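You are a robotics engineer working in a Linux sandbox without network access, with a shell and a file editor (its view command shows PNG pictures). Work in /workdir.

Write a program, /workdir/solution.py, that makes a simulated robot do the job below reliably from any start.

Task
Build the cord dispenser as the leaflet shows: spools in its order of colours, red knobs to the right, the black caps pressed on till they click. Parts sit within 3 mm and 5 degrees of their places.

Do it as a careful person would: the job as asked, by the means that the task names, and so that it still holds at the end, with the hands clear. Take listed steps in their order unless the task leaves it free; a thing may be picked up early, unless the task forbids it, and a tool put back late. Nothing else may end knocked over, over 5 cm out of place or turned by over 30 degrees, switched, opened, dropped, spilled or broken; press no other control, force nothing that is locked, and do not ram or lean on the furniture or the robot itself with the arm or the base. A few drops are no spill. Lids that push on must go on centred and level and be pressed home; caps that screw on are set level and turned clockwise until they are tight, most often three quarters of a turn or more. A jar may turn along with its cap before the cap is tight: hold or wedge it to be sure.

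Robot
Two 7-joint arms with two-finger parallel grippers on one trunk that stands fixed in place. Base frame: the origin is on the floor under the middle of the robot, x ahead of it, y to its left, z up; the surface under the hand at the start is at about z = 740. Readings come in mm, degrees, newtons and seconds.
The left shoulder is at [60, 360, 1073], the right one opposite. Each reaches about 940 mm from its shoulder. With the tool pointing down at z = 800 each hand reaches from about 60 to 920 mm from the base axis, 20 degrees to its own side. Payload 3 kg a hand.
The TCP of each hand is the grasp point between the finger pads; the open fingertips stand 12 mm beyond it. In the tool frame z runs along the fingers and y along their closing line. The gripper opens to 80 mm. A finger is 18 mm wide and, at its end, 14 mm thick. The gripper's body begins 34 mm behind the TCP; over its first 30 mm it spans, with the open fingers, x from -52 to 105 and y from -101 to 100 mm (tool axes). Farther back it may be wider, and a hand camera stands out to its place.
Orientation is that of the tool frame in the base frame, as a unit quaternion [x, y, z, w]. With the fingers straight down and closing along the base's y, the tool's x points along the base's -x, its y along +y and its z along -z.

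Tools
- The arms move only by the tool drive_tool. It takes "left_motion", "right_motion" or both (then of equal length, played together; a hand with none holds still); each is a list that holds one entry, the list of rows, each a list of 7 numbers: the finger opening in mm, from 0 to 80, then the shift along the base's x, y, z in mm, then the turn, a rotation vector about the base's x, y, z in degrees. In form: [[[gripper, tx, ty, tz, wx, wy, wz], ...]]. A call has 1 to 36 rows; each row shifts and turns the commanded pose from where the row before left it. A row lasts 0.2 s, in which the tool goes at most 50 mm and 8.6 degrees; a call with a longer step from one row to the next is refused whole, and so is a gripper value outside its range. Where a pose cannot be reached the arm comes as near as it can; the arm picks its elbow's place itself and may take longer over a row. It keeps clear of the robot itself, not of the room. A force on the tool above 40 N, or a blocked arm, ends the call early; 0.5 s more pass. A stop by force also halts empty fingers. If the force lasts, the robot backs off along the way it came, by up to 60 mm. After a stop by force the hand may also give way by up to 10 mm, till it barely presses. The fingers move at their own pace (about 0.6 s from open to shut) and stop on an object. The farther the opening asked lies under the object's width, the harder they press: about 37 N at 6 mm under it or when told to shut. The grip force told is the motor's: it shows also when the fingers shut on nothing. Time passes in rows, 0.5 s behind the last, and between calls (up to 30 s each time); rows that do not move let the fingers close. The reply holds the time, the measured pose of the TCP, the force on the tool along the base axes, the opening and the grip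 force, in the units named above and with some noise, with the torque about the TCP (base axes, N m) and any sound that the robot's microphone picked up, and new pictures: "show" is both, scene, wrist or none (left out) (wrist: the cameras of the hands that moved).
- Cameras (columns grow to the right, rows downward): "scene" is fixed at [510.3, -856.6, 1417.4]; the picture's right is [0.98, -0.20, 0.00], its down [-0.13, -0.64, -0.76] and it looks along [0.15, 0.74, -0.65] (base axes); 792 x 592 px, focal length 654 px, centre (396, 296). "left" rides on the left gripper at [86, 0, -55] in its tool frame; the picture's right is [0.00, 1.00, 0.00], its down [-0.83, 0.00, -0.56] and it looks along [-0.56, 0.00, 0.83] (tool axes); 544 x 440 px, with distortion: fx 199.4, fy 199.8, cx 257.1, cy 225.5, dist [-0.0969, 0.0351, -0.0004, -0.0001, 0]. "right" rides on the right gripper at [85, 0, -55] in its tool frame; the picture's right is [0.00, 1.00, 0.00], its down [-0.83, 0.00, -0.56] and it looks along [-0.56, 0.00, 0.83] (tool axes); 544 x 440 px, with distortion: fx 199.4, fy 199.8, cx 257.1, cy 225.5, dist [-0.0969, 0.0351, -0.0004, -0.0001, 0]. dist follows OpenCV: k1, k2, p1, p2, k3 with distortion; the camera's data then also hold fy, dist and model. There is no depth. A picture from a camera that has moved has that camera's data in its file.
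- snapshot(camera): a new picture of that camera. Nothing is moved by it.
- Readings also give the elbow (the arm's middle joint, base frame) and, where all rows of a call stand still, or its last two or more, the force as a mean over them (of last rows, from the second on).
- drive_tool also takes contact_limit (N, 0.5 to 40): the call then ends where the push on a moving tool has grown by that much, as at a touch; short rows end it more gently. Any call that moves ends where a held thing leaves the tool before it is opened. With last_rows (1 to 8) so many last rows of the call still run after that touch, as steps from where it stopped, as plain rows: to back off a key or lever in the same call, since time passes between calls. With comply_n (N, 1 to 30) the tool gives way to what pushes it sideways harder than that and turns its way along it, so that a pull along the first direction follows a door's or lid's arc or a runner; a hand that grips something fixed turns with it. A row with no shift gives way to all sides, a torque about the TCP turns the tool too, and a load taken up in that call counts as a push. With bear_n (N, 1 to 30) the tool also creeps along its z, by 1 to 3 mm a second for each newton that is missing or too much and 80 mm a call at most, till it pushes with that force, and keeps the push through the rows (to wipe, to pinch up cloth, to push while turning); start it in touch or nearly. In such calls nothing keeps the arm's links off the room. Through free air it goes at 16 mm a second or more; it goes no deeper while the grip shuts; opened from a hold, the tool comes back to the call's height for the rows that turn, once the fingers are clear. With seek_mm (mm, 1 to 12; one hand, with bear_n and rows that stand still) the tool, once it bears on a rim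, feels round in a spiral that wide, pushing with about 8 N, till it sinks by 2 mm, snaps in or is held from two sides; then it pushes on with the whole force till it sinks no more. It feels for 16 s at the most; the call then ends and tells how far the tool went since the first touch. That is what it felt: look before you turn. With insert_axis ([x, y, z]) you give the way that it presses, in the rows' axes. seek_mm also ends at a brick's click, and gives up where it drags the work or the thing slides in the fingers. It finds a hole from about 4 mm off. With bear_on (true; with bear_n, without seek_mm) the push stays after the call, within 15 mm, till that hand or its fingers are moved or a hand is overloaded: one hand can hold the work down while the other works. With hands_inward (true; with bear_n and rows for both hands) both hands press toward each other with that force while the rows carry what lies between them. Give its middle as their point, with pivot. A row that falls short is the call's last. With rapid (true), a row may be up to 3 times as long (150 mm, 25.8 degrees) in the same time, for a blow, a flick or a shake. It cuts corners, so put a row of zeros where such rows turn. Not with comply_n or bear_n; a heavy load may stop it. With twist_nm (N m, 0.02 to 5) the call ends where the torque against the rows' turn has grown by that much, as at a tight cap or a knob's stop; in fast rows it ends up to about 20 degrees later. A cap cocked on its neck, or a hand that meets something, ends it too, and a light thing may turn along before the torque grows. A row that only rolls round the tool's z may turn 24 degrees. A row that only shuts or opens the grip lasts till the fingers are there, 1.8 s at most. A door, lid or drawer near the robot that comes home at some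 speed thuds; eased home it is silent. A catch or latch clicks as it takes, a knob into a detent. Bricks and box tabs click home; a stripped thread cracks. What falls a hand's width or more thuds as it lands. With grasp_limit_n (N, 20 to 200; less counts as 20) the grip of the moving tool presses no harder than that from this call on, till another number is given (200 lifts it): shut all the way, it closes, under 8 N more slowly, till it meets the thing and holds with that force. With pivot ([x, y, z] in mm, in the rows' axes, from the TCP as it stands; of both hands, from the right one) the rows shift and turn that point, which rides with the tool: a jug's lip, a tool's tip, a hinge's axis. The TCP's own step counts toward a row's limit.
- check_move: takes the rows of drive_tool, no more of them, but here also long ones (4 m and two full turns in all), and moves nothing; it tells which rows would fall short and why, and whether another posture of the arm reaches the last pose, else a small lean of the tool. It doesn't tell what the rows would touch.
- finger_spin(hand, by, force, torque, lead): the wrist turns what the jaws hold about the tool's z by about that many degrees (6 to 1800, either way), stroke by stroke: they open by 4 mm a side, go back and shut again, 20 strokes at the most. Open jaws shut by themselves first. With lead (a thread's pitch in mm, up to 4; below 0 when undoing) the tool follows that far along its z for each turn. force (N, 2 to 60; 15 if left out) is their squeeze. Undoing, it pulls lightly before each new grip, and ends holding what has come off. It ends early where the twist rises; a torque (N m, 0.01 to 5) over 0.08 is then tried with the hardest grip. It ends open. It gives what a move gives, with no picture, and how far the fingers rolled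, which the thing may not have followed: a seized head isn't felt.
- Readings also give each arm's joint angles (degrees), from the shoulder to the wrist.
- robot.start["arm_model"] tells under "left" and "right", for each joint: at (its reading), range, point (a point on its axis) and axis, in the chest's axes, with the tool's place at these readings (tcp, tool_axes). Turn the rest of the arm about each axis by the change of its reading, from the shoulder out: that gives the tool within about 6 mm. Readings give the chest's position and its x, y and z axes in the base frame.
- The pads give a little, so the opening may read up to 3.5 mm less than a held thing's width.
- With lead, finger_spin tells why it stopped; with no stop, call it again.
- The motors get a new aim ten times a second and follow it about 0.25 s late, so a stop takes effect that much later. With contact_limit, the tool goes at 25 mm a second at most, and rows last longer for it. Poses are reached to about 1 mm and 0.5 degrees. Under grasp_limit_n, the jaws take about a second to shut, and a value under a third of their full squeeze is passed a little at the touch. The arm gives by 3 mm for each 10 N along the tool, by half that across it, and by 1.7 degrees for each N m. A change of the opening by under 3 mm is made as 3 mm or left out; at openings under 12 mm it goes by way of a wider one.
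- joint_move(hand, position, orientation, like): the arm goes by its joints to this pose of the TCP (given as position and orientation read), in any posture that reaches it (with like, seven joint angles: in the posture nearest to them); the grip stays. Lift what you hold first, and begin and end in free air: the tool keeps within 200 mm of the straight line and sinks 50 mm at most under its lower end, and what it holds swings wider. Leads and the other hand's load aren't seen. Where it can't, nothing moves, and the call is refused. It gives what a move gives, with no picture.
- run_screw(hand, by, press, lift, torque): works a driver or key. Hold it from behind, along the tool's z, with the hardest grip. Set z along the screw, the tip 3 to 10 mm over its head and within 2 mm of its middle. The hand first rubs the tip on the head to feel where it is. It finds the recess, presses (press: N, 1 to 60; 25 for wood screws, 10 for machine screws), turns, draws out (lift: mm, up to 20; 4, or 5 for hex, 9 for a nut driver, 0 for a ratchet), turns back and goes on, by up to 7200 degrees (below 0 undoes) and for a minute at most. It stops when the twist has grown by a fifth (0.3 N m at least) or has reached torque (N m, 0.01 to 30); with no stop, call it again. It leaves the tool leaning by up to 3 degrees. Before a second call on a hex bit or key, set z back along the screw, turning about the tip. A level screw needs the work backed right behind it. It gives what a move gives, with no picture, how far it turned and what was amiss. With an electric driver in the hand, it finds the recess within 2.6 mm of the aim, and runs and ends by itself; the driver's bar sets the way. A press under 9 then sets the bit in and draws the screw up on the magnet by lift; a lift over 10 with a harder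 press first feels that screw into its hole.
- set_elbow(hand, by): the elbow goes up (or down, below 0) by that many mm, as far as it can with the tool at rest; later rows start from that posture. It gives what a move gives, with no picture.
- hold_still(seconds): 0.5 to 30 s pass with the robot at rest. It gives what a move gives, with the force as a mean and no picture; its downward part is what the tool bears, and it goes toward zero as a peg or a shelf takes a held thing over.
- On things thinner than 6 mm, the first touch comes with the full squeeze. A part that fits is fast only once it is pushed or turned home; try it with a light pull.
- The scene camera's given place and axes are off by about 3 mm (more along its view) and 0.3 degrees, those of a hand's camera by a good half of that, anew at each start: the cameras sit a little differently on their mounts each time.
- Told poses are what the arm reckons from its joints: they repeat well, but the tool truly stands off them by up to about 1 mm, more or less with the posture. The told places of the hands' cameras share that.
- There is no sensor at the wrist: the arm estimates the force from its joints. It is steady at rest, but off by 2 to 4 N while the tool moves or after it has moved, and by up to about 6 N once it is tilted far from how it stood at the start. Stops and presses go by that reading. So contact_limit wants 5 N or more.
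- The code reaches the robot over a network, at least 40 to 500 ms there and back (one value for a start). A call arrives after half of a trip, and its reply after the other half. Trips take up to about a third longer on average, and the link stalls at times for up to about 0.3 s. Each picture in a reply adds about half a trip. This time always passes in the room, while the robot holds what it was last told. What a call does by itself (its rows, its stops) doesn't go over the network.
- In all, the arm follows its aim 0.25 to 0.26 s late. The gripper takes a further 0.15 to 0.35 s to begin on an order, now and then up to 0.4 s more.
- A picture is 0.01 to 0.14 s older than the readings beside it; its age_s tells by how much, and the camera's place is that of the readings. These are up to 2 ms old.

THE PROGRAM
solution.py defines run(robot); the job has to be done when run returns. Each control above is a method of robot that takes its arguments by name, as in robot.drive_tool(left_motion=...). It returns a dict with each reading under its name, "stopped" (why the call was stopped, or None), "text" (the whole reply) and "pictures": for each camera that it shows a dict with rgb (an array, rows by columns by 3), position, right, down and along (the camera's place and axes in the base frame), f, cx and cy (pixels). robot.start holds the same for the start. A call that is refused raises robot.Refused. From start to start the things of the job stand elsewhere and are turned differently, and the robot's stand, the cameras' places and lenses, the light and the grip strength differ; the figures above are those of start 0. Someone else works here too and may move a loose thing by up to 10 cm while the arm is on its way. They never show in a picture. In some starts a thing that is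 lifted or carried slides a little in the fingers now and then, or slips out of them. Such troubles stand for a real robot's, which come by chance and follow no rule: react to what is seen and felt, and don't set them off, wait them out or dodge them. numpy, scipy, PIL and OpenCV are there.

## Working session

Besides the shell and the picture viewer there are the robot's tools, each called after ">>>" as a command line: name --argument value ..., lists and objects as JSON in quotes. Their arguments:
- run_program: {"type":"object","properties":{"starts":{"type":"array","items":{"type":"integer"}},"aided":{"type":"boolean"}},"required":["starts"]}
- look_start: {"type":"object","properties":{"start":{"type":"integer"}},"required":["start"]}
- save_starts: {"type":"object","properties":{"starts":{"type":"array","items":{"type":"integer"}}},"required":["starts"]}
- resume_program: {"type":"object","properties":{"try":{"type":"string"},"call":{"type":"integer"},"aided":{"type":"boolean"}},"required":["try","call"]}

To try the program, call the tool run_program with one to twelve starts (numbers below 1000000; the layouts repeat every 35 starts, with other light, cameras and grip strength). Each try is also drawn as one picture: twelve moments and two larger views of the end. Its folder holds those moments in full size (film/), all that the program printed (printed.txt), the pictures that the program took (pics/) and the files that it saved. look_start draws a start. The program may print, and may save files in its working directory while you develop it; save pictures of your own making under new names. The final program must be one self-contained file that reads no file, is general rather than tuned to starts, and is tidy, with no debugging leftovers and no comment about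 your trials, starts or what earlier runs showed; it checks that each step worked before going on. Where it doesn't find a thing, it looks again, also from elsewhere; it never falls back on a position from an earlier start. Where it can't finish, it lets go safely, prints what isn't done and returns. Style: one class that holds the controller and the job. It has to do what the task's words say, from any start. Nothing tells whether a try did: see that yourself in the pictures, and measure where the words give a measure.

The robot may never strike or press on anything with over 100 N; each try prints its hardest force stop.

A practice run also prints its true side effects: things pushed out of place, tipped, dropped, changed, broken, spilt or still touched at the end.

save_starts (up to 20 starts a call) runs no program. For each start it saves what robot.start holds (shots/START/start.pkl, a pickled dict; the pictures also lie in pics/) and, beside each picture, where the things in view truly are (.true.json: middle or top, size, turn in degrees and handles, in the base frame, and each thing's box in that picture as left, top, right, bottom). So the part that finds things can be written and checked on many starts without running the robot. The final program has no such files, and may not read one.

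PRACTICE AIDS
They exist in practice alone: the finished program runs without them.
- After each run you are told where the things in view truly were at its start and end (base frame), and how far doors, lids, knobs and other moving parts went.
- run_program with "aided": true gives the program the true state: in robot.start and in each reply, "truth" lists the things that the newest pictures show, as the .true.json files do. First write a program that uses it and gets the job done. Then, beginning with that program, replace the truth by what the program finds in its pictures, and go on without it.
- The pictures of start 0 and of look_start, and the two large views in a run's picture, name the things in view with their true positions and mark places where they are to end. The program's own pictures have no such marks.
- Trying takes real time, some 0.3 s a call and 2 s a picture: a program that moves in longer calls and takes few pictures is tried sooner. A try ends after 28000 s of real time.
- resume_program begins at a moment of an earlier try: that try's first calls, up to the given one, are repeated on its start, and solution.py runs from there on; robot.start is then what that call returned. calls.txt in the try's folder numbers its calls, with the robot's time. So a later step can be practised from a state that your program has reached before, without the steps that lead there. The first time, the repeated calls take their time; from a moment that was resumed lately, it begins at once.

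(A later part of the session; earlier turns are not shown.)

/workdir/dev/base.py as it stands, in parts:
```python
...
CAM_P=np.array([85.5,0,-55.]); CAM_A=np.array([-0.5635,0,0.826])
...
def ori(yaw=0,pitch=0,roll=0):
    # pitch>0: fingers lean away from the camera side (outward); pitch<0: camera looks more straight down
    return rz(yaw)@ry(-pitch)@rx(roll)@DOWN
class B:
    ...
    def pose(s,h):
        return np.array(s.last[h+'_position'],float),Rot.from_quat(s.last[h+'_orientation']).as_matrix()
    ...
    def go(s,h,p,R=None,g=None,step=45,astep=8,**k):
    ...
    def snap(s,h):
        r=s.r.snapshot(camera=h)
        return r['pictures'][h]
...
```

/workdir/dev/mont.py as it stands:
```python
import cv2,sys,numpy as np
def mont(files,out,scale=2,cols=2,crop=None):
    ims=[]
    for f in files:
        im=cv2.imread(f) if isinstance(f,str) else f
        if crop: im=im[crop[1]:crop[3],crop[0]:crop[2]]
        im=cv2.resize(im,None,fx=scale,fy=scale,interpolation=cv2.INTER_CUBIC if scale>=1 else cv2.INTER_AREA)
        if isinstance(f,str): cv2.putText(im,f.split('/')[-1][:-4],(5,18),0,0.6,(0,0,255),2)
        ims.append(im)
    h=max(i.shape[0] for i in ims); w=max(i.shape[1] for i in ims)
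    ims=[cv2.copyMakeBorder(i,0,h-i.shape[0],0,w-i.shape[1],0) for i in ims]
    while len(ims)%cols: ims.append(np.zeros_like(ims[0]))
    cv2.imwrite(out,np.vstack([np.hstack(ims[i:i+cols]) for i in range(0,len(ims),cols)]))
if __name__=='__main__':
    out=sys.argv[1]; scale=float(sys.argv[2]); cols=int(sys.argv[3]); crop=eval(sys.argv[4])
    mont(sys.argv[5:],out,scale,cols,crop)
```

View /workdir/w/a.png

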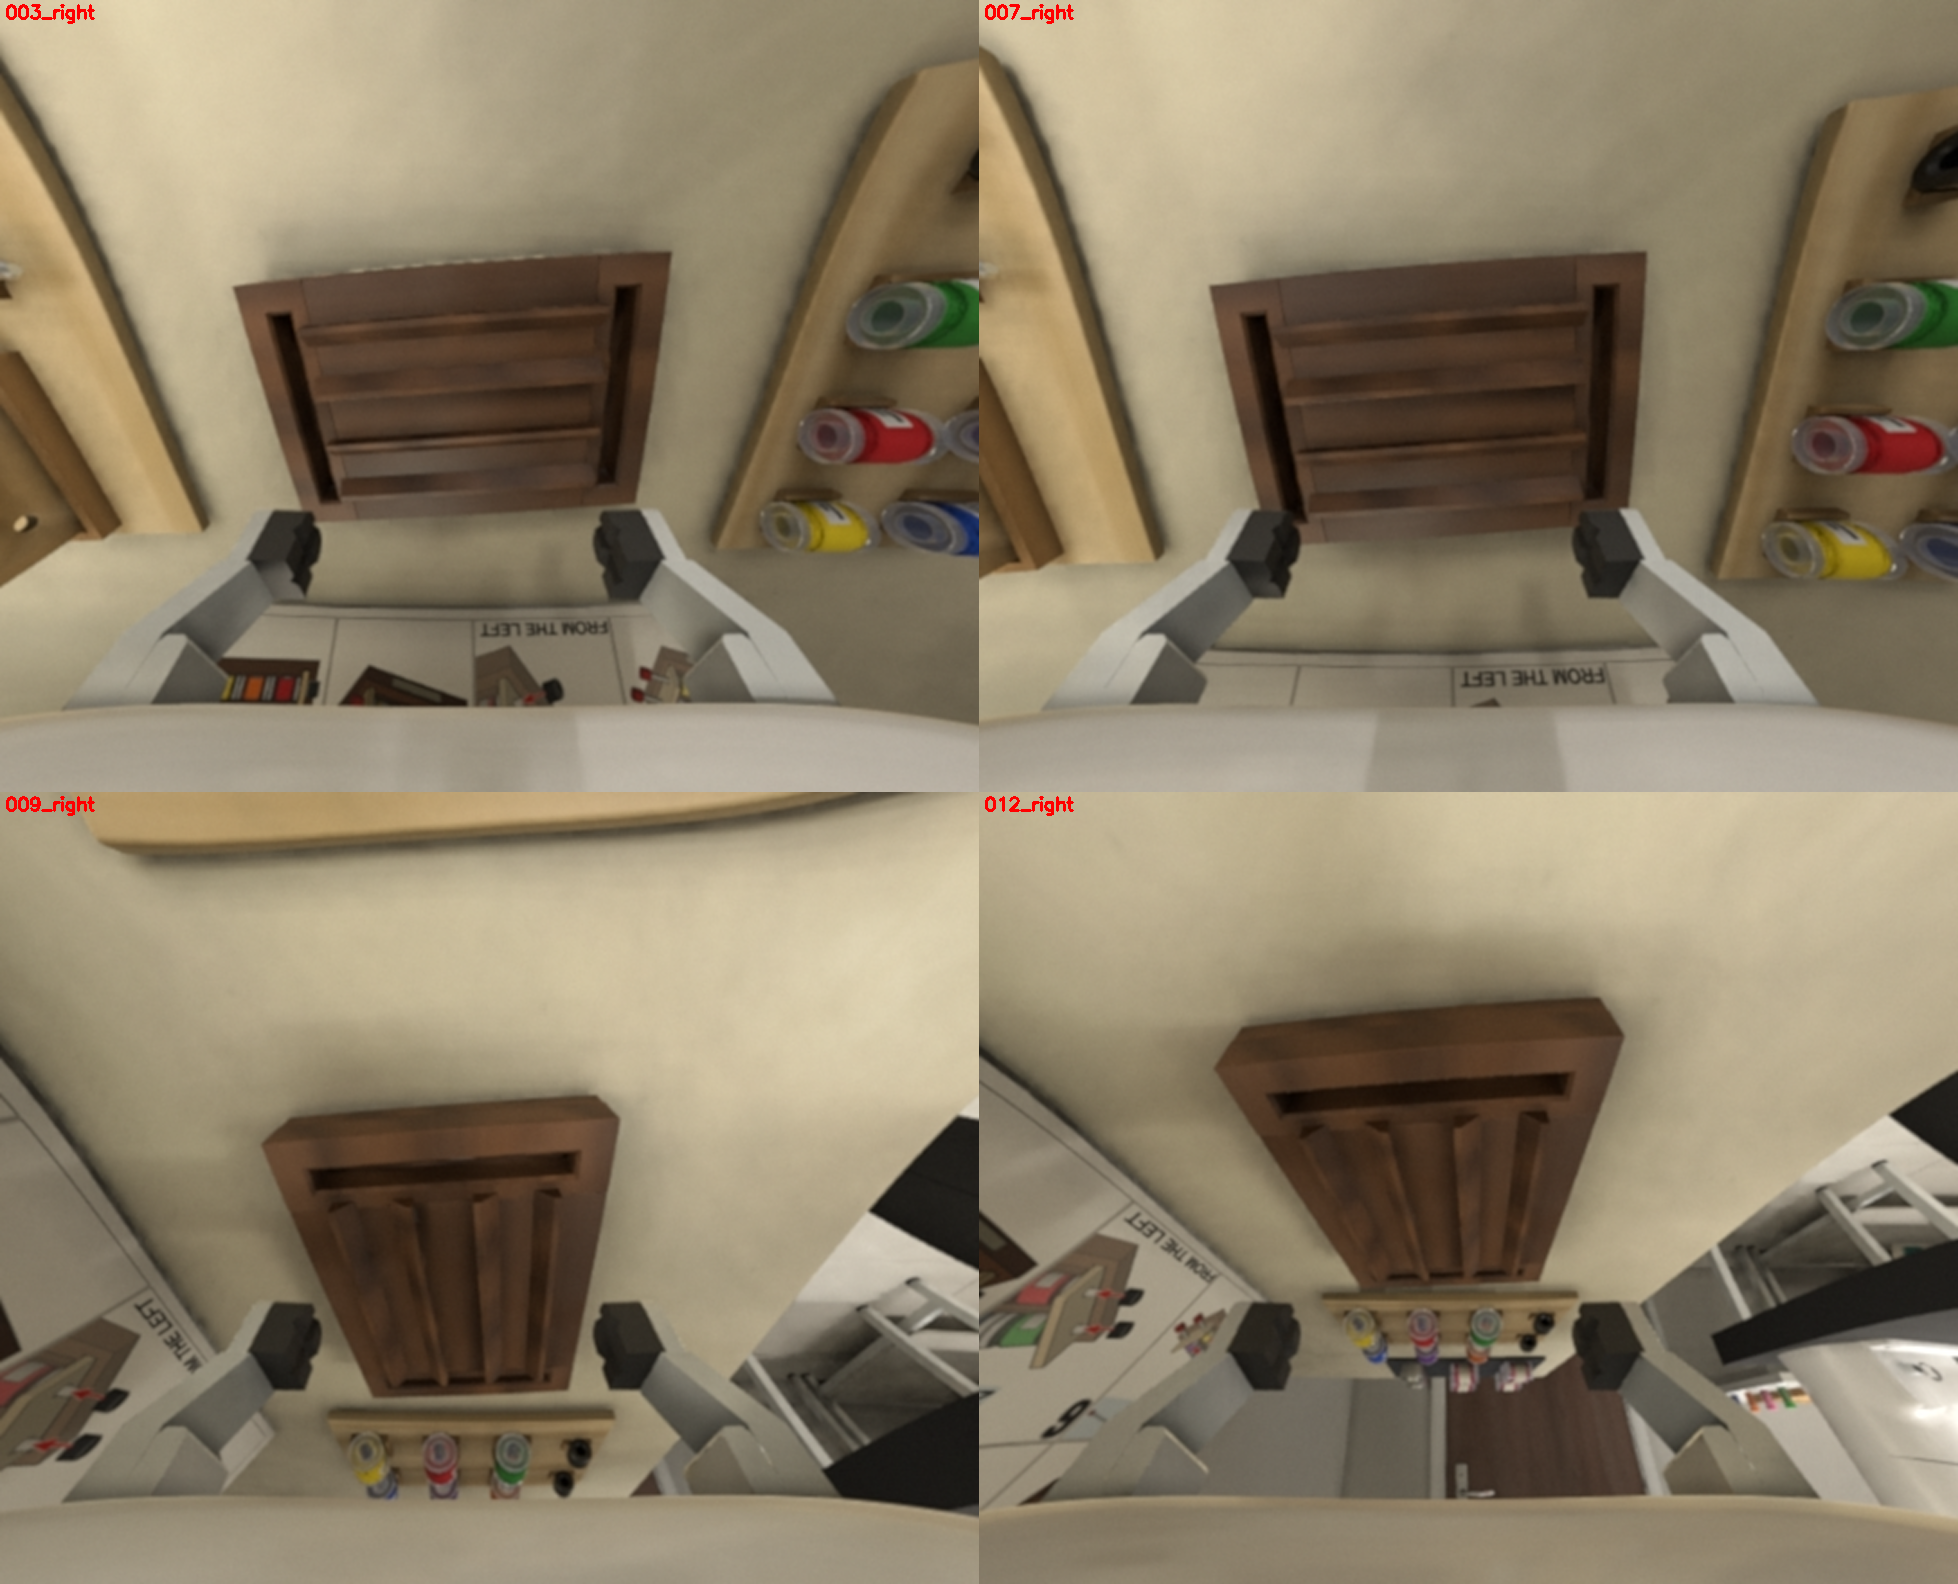

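View /workdir/w/b.png

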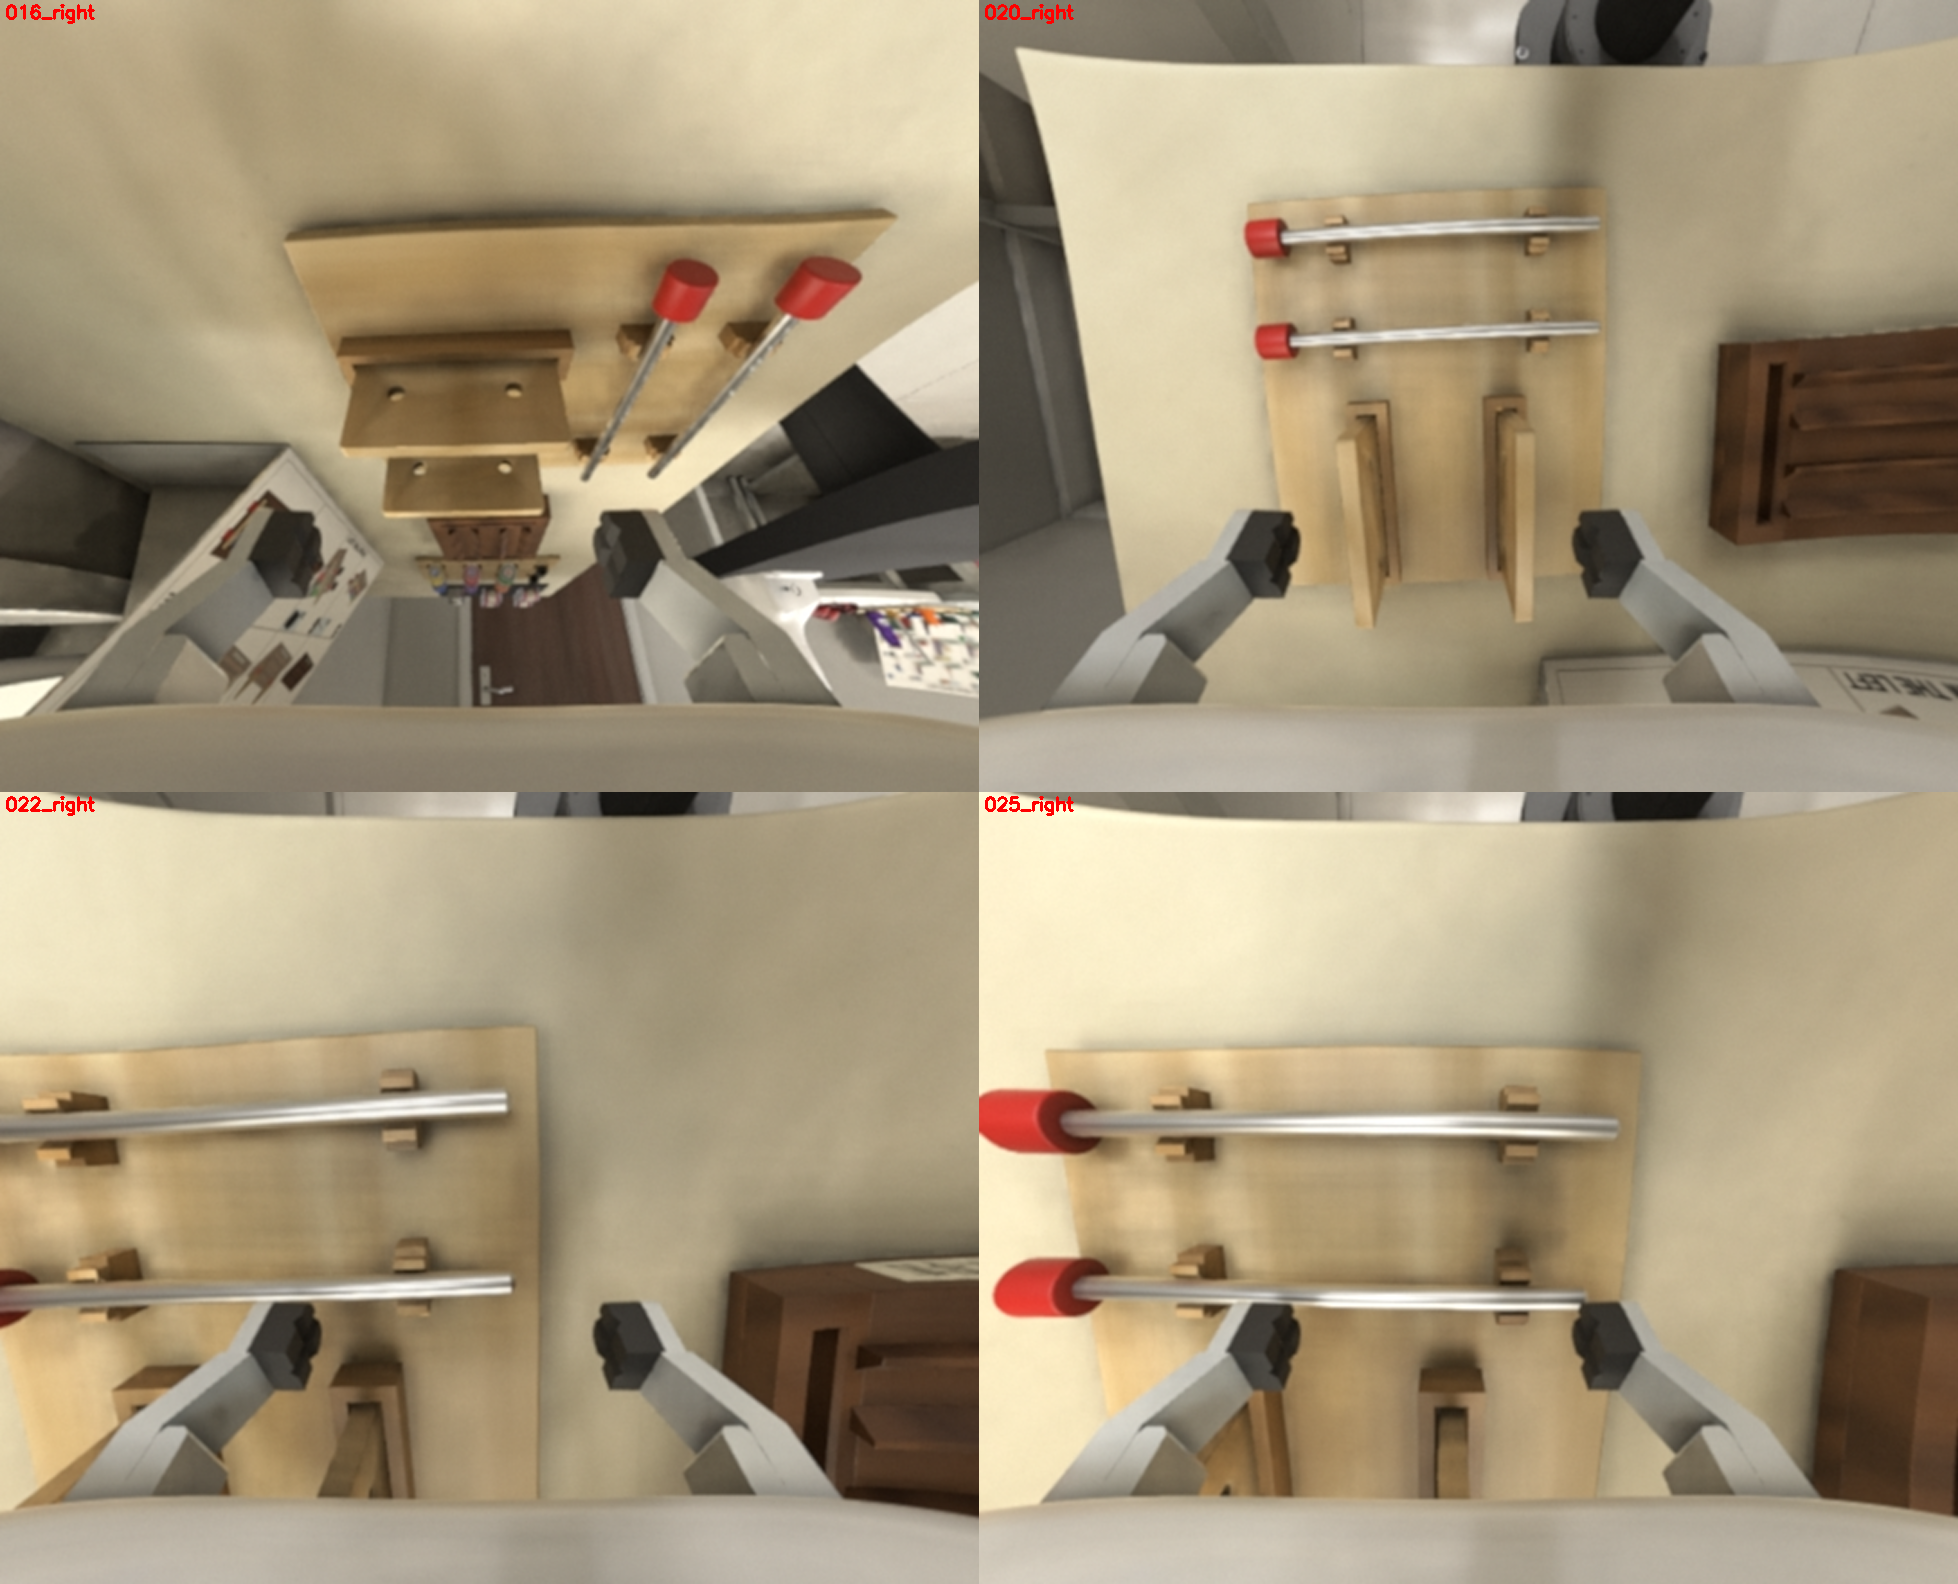

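View /workdir/w/c.png

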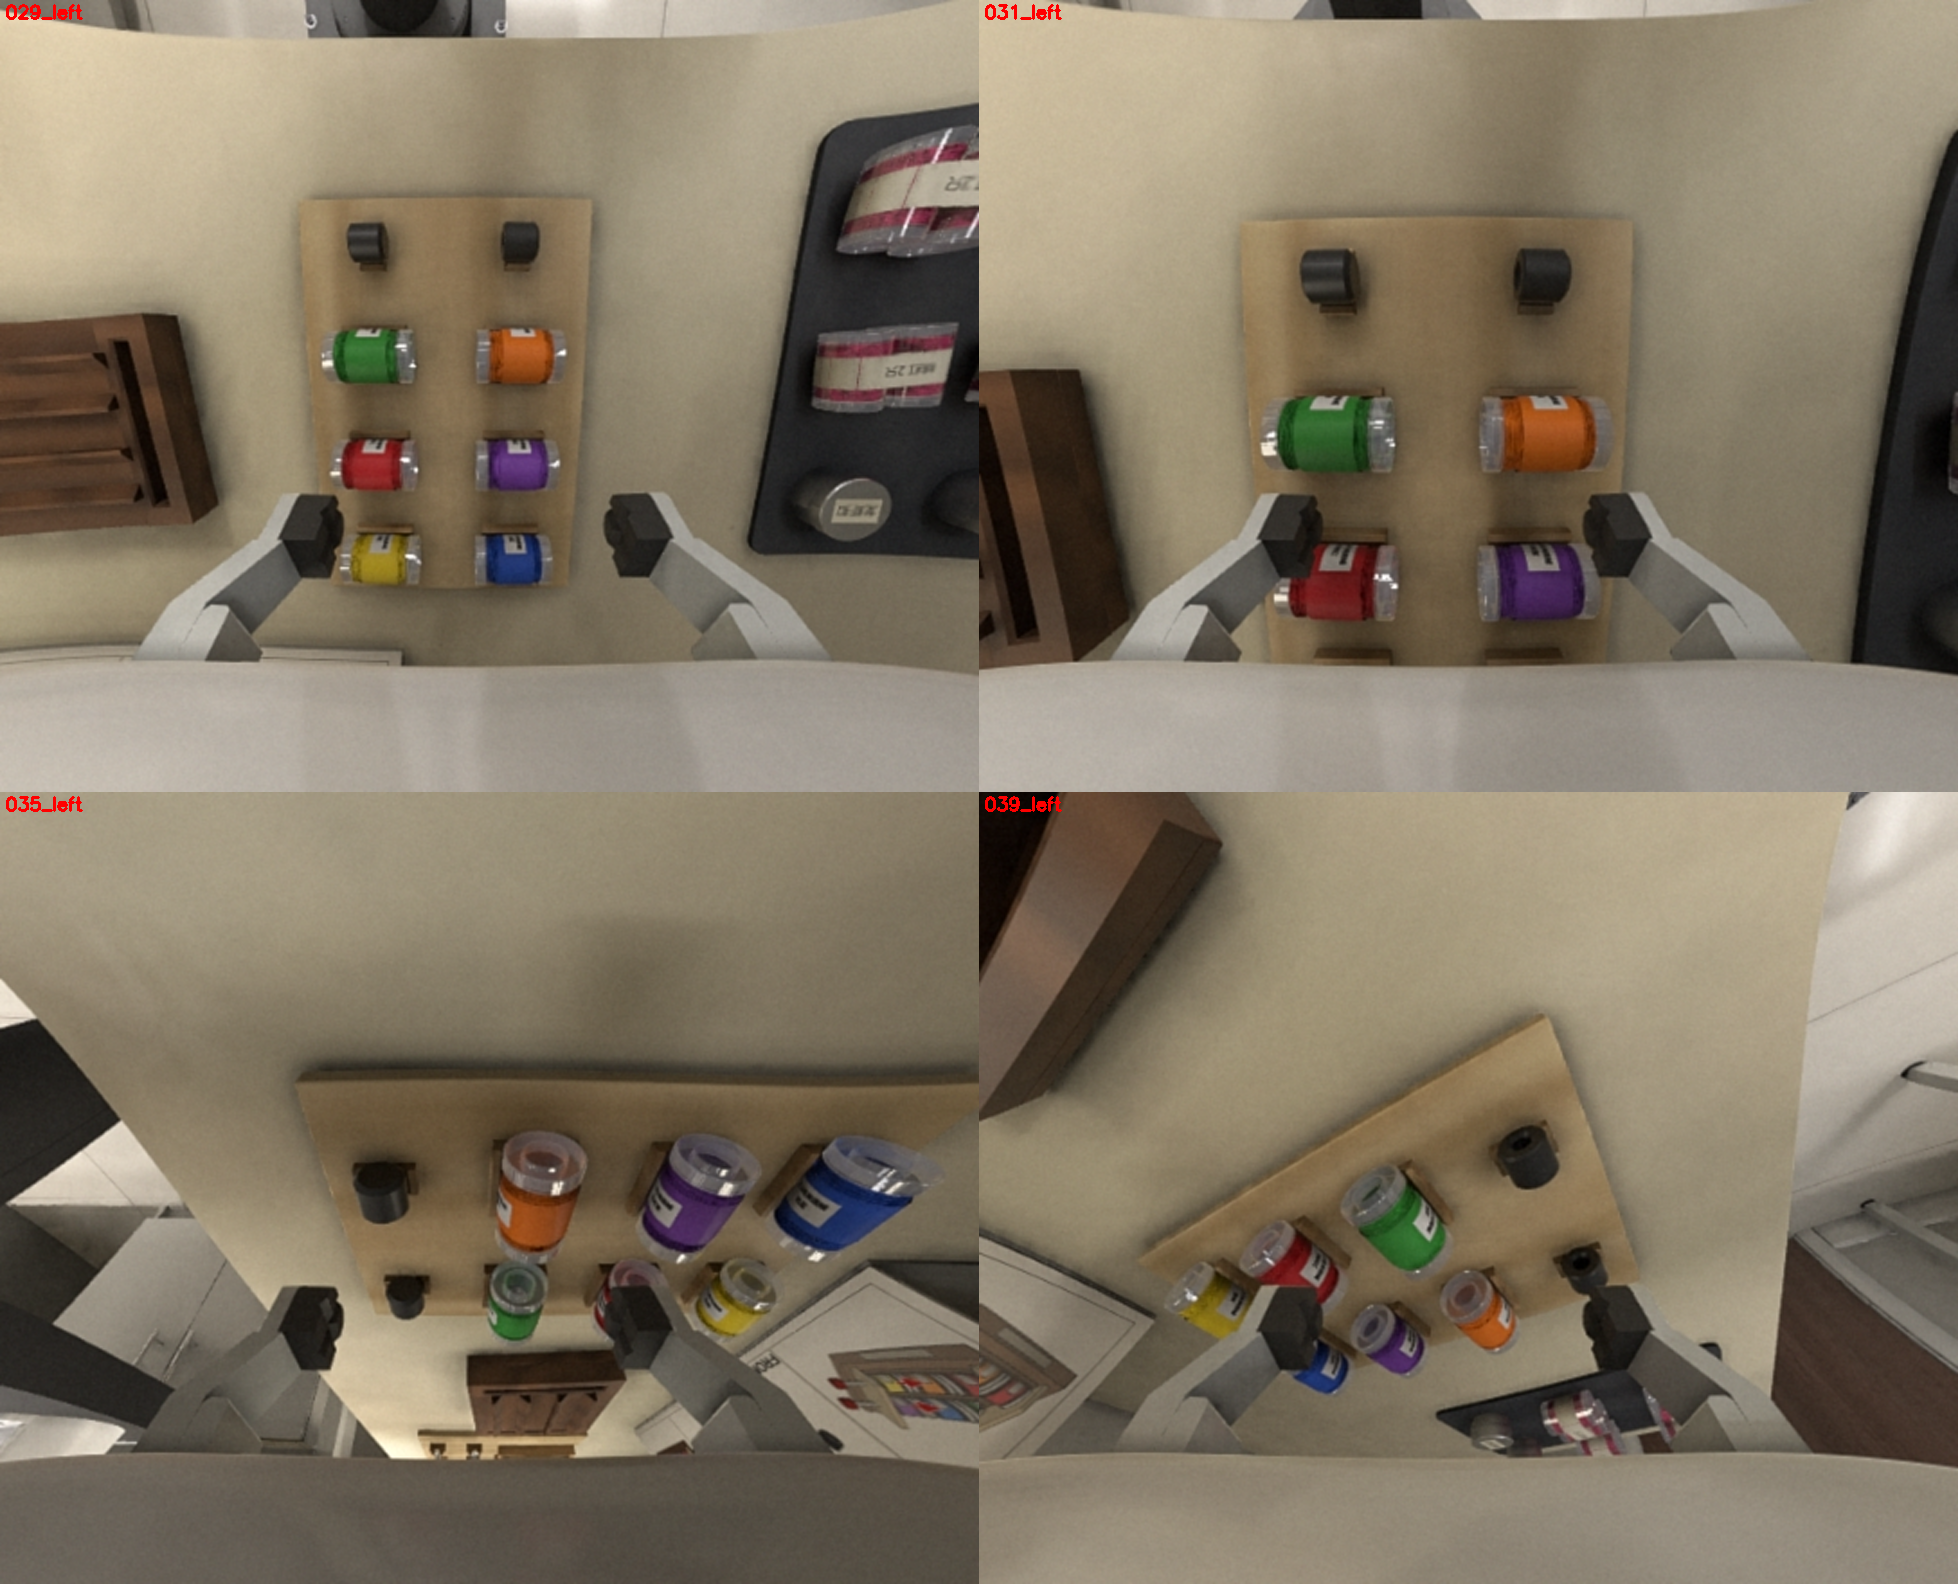

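```bash
cd /workdir; cat >> dev/base.py <<'E'
SH={'left':np.array([60,360,1073.]),'right':np.array([60,-360,1073.])}
def stretch(h,p,R):
    z=R[:,2]; v=np.array(p,float)-207*z-SH[h]; a=v@z; rho=np.linalg.norm(v-a*z)
    return np.hypot(rho-88,a)
def truth(r,name):
    return [t for t in r['truth']['things'] if t['name']==name] if isinstance(r['truth'],dict) else [t for t in r['truth'] if t['name']==name]
E
cat > solution.py <<'E'
import sys,os,pickle
sys.path.insert(0,'/workdir/dev')
from base import *
def run(robot):
    b=B(robot); data=[]
    s=robot.start
    P=np.array(truth(s,'dispenser plinth')[0]['centre']); P[2]=768
    C=sorted([t['centre'] for t in truth(s,'dispenser cheek')],key=lambda c:c[1])
    def look(h,t,d,R,tag,zmin=835):
        p=np.array(t,float)-R@(CAM_A*d+CAM_P)
        while p[2]<zmin: d+=5; p=np.array(t,float)-R@(CAM_A*d+CAM_P)
        if stretch(h,p,R)>712: print('skip',tag,p,stretch(h,p,R)); return
        p0,R0=b.pose(h)
        if p0[2]<870: b.go(h,[p0[0],p0[1],875])
        b.go(h,[p[0],p[1],max(p[2],875)],R); b.go(h,p,R)
        pic=b.snap(h); data.append(dict(tag=tag,h=h,pic=pic,read={k:v for k,v in b.last.items() if k!='pictures'}))
    b.go('left',[600,260,1000],ori())
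    for yaw,pit,off,d in [(0,0,(20,0),170),(0,-15,(10,0),160),(0,20,(30,0),190),(45,0,(15,15),170),(90,0,(0,30),180),(90,20,(0,0),170),(90,0,(0,-50),130),(130,0,(-10,10),180),(60,15,(0,0),170),(-45,0,(15,-15),170),(-80,0,(0,-20),180),(0,0,(20,0),260)]:
        look('right',P+[off[0],off[1],0],d,ori(yaw,pit),'plinth',825)
    for yaw,pit,d in [(90,20,150),(90,0,140),(60,10,150),(120,10,150),(0,0,150),(30,0,150)]:
        look('right',np.array(C[0])+[0,0,5],d,ori(yaw,pit),'cheek',845)
    Rr=sorted([t['centre'] for t in truth(b.r.snapshot(camera='right'),'spool rod')],key=lambda c:c[0])
    for yaw,pit,off,d in [(0,0,(30,0),140),(0,-20,(30,0),140),(90,0,(25,-40),150),(-70,0,(25,50),150)]:
        look('right',np.array(Rr[0])+[off[0],off[1],0],d,ori(yaw,pit),'rod',840)
    b.go('right',[600,-400,950],ori(0,0))
    S=np.array(truth(s,'fern cord spool')[0]['centre'])
    for yaw,pit,off,d in [(0,0,(0,40),150),(0,-15,(-30,40),130),(-90,10,(-30,60),130),(-90,25,(-30,60),130),(80,10,(-30,0),130),(80,25,(-30,0),130),(0,10,(60,40),170),(-45,0,(0,40),150),(45,0,(0,40),150)]:
        look('left',S+[off[0],off[1],0],d,ori(yaw,pit),'spool',815)
    for yaw,pit,d in [(-45,20,200),(-90,20,200),(-10,20,200)]:
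        look('left',P,d,ori(yaw,pit),'plinth',830)
    look('left',[990,-100,850],330,ori(-25,40),'leaflet',830)
    pickle.dump(data,open('data.pkl','wb'))
E
```

```text
(no output)
```

>>> run_program --starts '[0,15,14]' --aided true

```text
start 0: the program ran to its end; ended at 197 s after 136 calls; force stops 0; side effects: none; picture: runs/004_start0/film.png
truly, at the start (base frame, mm): dispenser plinth middle [749.0, -135.0, 757.0], turned -86.0 degrees; dispenser cheek middle [783.0, -372.0, 781.0], turned -87.0 degrees; dispenser cheek middle [786.0, -452.0, 781.0], turned -87.0 degrees; cherry cord spool middle [767.0, 80.0, 765.0], turned 0.0 degrees; tangerine cord spool middle [705.0, 160.0, 765.0], turned 0.0 degrees; canary cord spool middle [829.0, 80.0, 765.0], turned 0.0 degrees; fern cord spool middle [705.0, 80.0, 765.0], turned 0.0 degrees; cobalt cord spool middle [829.0, 160.0, 765.0], turned 0.0 degrees; iris cord spool middle [767.0, 160.0, 765.0], turned 0.0 degrees; spool rod middle [634.0, -419.0, 767.0], turned -177.0 degrees; spool rod middle [689.0, -417.0, 767.0], turned -177.0 degrees; rod cap middle [644.0, 160.0, 761.0], turned 180.0 degrees; rod cap middle [644.0, 80.0, 761.0], turned 180.0 degrees; spool board middle [740.0, 120.0, 749.0], turned -90.0 degrees; rod board middle [730.0, -414.0, 753.0], turned -87.0 degrees; spool pack middle [622.0, 375.0, 759.0], turned -95.0 degrees
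truly, at the end (base frame, mm): dispenser plinth middle [749.0, -135.0, 757.0], turned -86.0 degrees; dispenser cheek middle [783.0, -372.0, 781.0], turned -87.0 degrees; dispenser cheek middle [786.0, -452.0, 781.0], turned -87.0 degrees; cherry cord spool middle [767.0, 80.0, 765.0], turned 0.0 degrees; canary cord spool middle [829.0, 80.0, 765.0], turned 0.0 degrees; fern cord spool middle [705.0, 80.0, 765.0], turned 0.0 degrees; cobalt cord spool middle [829.0, 160.0, 765.0], turned 0.0 degrees; spool rod middle [634.0, -419.0, 767.0], turned -177.0 degrees; spool rod middle [689.0, -417.0, 767.0], turned -177.0 degrees; rod board middle [730.0, -414.0, 753.0], turned -87.0 degrees; spool board middle [740.0, 120.0, 749.0], turned -90.0 degrees; leaflet middle [1020.0, -125.0, 873.0], turned -90.0 degrees
skip plinth [ 774.46926317 -135.          843.73693351] 715.1223170484162

start 15: the program ran to its end; ended at 151 s after 140 calls; force stops 0; side effects: none; picture: runs/004_start15/film.png
truly, at the start (base frame, mm): dispenser plinth middle [713.0, -125.0, 757.0], turned -90.0 degrees; dispenser cheek middle [778.0, -362.0, 781.0], turned -86.0 degrees; dispenser cheek middle [784.0, -442.0, 781.0], turned -86.0 degrees; cherry cord spool middle [767.0, 80.0, 765.0], turned 0.0 degrees; tangerine cord spool middle [705.0, 160.0, 765.0], turned 0.0 degrees; canary cord spool middle [829.0, 80.0, 765.0], turned 0.0 degrees; fern cord spool middle [705.0, 80.0, 765.0], turned 0.0 degrees; cobalt cord spool middle [829.0, 160.0, 765.0], turned 0.0 degrees; iris cord spool middle [767.0, 160.0, 765.0], turned 0.0 degrees; spool rod middle [631.0, -414.0, 767.0], turned -176.0 degrees; spool rod middle [686.0, -410.0, 767.0], turned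 -176.0 degrees; rod cap middle [644.0, 160.0, 761.0], turned 180.0 degrees; rod cap middle [644.0, 80.0, 761.0], turned 180.0 degrees; spool board middle [740.0, 120.0, 749.0], turned -90.0 degrees; spool pack middle [622.0, 375.0, 759.0], turned -95.0 degrees; rod board middle [726.0, -406.0, 753.0], turned -86.0 degrees
truly, at the end (base frame, mm): dispenser plinth middle [628.0, -156.0, 757.0], turned -92.0 degrees; dispenser cheek middle [778.0, -362.0, 781.0], turned -86.0 degrees; dispenser cheek middle [784.0, -442.0, 781.0], turned -86.0 degrees; cherry cord spool middle [767.0, 80.0, 765.0], turned 0.0 degrees; tangerine cord spool middle [705.0, 160.0, 765.0], turned 0.0 degrees; canary cord spool middle [829.0, 80.0, 765.0], turned 0.0 degrees; fern cord spool middle [705.0, 80.0, 765.0], turned 0.0 degrees; cobalt cord spool middle [829.0, 160.0, 765.0], turned 0.0 degrees; iris cord spool middle [767.0, 160.0, 765.0], turned 0.0 degrees; spool rod middle [631.0, -414.0, 767.0], turned -176.0 degrees; spool rod middle [686.0, -410.0, 767.0], turned -176.0 degrees; rod cap middle [644.0, 80.0, 761.0], turned 180.0 degrees; rod board middle [726.0, -406.0, 753.0], turned -86.0 degrees; spool board middle [740.0, 120.0, 749.0], turned -90.0 degrees; leaflet middle [983.0, -127.0, 873.0], turned -88.0 degrees; calculator middle [350.0, -630.0, 810.0], turned 174.0 degrees

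start 14: the program ran to its end; ended at 146 s after 136 calls; force stops 0; side effects: none; picture: runs/004_start14/film.png
truly, at the start (base frame, mm): dispenser plinth middle [749.0, -143.0, 757.0], turned -84.0 degrees; dispenser cheek middle [782.0, -355.0, 781.0], turned -85.0 degrees; dispenser cheek middle [789.0, -435.0, 781.0], turned -85.0 degrees; cherry cord spool middle [767.0, 80.0, 765.0], turned 0.0 degrees; tangerine cord spool middle [705.0, 160.0, 765.0], turned 0.0 degrees; canary cord spool middle [829.0, 80.0, 765.0], turned 0.0 degrees; fern cord spool middle [705.0, 80.0, 765.0], turned 0.0 degrees; cobalt cord spool middle [829.0, 160.0, 765.0], turned 0.0 degrees; iris cord spool middle [767.0, 160.0, 765.0], turned 0.0 degrees; spool rod middle [636.0, -409.0, 767.0], turned -175.0 degrees; spool rod middle [691.0, -405.0, 767.0], turned -175.0 degrees; rod cap middle [644.0, 160.0, 761.0], turned 180.0 degrees; rod cap middle [644.0, 80.0, 761.0], turned 180.0 degrees; spool board middle [740.0, 120.0, 749.0], turned -90.0 degrees; rod board middle [731.0, -400.0, 753.0], turned -85.0 degrees; spool pack middle [622.0, 375.0, 759.0], turned -95.0 degrees
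truly, at the end (base frame, mm): dispenser plinth middle [749.0, -143.0, 757.0], turned -84.0 degrees; dispenser cheek middle [782.0, -355.0, 781.0], turned -85.0 degrees; dispenser cheek middle [789.0, -435.0, 781.0], turned -85.0 degrees; cherry cord spool middle [767.0, 80.0, 765.0], turned 0.0 degrees; tangerine cord spool middle [705.0, 160.0, 765.0], turned 0.0 degrees; canary cord spool middle [829.0, 80.0, 765.0], turned 0.0 degrees; fern cord spool middle [705.0, 80.0, 765.0], turned 0.0 degrees; cobalt cord spool middle [829.0, 160.0, 765.0], turned 0.0 degrees; spool rod middle [636.0, -409.0, 767.0], turned -175.0 degrees; spool rod middle [691.0, -405.0, 767.0], turned -175.0 degrees; rod cap middle [644.0, 160.0, 761.0], turned 180.0 degrees; rod cap middle [644.0, 80.0, 761.0], turned 180.0 degrees; rod board middle [731.0, -400.0, 753.0], turned -85.0 degrees; spool board middle [740.0, 120.0, 749.0], turned -90.0 degrees; leaflet middle [1020.0, -122.0, 873.0], turned -91.0 degrees
skip plinth [ 774.46926317 -143.          843.73693351] 712.9250724946902
```

```bash
cd /workdir; python3 - <<'E'
import pickle,sys,cv2,numpy as np
sys.path.insert(0,'dev')
from mont import mont
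d=pickle.load(open('runs/004_start15/data.pkl','rb'))
for e in d[:6]:
    t=e['read'].get('truth')
    print(e['read']['time_s'],e['read']['right_position'],e['read']['right_force'],[ (x['centre']) for x in (t or []) if x['name']=='dispenser plinth'])
mont([e['pic']['rgb'][:,:,::-1].copy() for e in d[:4]]+[d[-1]['pic']['rgb'][::-1,::-1,::-1].copy(),d[13]['pic']['rgb'][:,:,::-1].copy()],'w/a.png',0.8,3)
import glob,json
for f in sorted(glob.glob('runs/004_start15/pics/*_right.json'))[:2]: print(f,open(f).read())
for s in range(0,6):
    p=pickle.load(open(f'shots/{s}/start.pkl','rb'))['pictures']
    for h in ['left','right']: print(s,h,p[h]['f'],p[h]['fy'],p[h]['cx'],p[h]['cy'],p[h]['dist'],p[h]['rgb'].shape)
E
head -12 runs/004_start15/calls.txt; ls runs/004_start15/pics | head -20
```

```text
4.2 [723.4, -125.4, 854.9] [0.1, -0.1, -0.7] [[713.0, -125.0, 757.0]]
7.1 [737.5, -124.5, 843.0] [-0.7, -0.5, 0.3] [[678.0, -138.0, 757.0]]
10.6 [687.9, -124.6, 856.9] [0.1, -1.6, 0.7] [[628.0, -156.0, 757.0]]
14.5 [721.1, -116.9, 854.3] [-0.6, -0.6, -0.3] [[628.0, -156.0, 757.0]]
18.2 [713.3, -111.1, 861.9] [-0.2, 0.0, -1.2] [[628.0, -156.0, 757.0]]
21.4 [712.8, -163.4, 846.0] [-0.3, -0.6, 1.2] [[628.0, -156.0, 757.0]]
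runs/004_start15/pics/000_right.json {"position": [457.2, -291.6, 1079.3], "right": [0.0031, 1.0, 0.0016], "down": [0.8271, -0.0036, 0.562], "along": [0.562, -0.0004, -0.8271], "f": 199.4, "cx": 257.1, "cy": 225.5, "fy": 199.8, "dist": [-0.0969, 0.0351, -0.0004, -0.0001, 0], "model": "radial", "age_s": 0.128}
runs/004_start15/pics/004_right.json {"position": [637.8, -124.7, 909.3], "right": [0.0026, 1.0, -0.0001], "down": [0.8271, -0.0022, 0.5621], "along": [0.5621, -0.0015, -0.8271], "f": 199.4, "cx": 257.1, "cy": 225.5, "fy": 199.8, "dist": [-0.0969, 0.0351, -0.0004, -0.0001, 0], "model": "radial", "age_s": 0.108}
0 left 199.4 199.8 257.1 225.5 [-0.0969  0.0351 -0.0004 -0.0001  0.    ] (440, 544, 3)
0 right 199.4 199.8 257.1 225.5 [-0.0969  0.0351 -0.0004 -0.0001  0.    ] (440, 544, 3)
1 left 199.4 199.8 257.1 225.5 [-0.0969  0.0351 -0.0004 -0.0001  0.    ] (440, 544, 3)
1 right 199.4 199.8 257.1 225.5 [-0.0969  0.0351 -0.0004 -0.0001  0.    ] (440, 544, 3)
2 left 199.4 199.8 257.1 225.5 [-0.0969  0.0351 -0.0004 -0.0001  0.    ] (440, 544, 3)
2 right 199.4 199.8 257.1 225.5 [-0.0969  0.0351 -0.0004 -0.0001  0.    ] (440, 544, 3)
3 left 199.4 199.8 257.1 225.5 [-0.0969  0.0351 -0.0004 -0.0001  0.    ] (440, 544, 3)
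3 right 199.4 199.8 257.1 225.5 [-0.0969  0.0351 -0.0004 -0.0001  0.    ] (440, 544, 3)
4 left 199.4 199.8 257.1 225.5 [-0.0969  0.0351 -0.0004 -0.0001  0.    ] (440, 544, 3)
4 right 199.4 199.8 257.1 225.5 [-0.0969  0.0351 -0.0004 -0.0001  0.    ] (440, 544, 3)
5 left 199.4 199.8 257.1 225.5 [-0.0969  0.0351 -0.0004 -0.0001  0.    ] (440, 544, 3)
5 right 199.4 199.8 257.1 225.5 [-0.0969  0.0351 -0.0004 -0.0001  0.    ] (440, 544, 3)
1 1.2 s drive_tool
2 3.4 s drive_tool
3 4.2 s drive_tool
4 4.3 s snapshot
5 5.2 s drive_tool
6 6.2 s drive_tool
7 7.1 s drive_tool
8 7.3 s snapshot
9 8.2 s drive_tool
10 9.8 s drive_tool
11 10.6 s drive_tool
12 10.7 s snapshot
000_left.json
000_left.png
000_right.json
000_right.png
000_scene.json
000_scene.png
004_right.json
004_right.png
009_right.json
009_right.png
014_right.json
014_right.png
018_right.json
018_right.png
023_right.json
023_right.png
027_right.json
027_right.png
032_right.json
032_right.png
```

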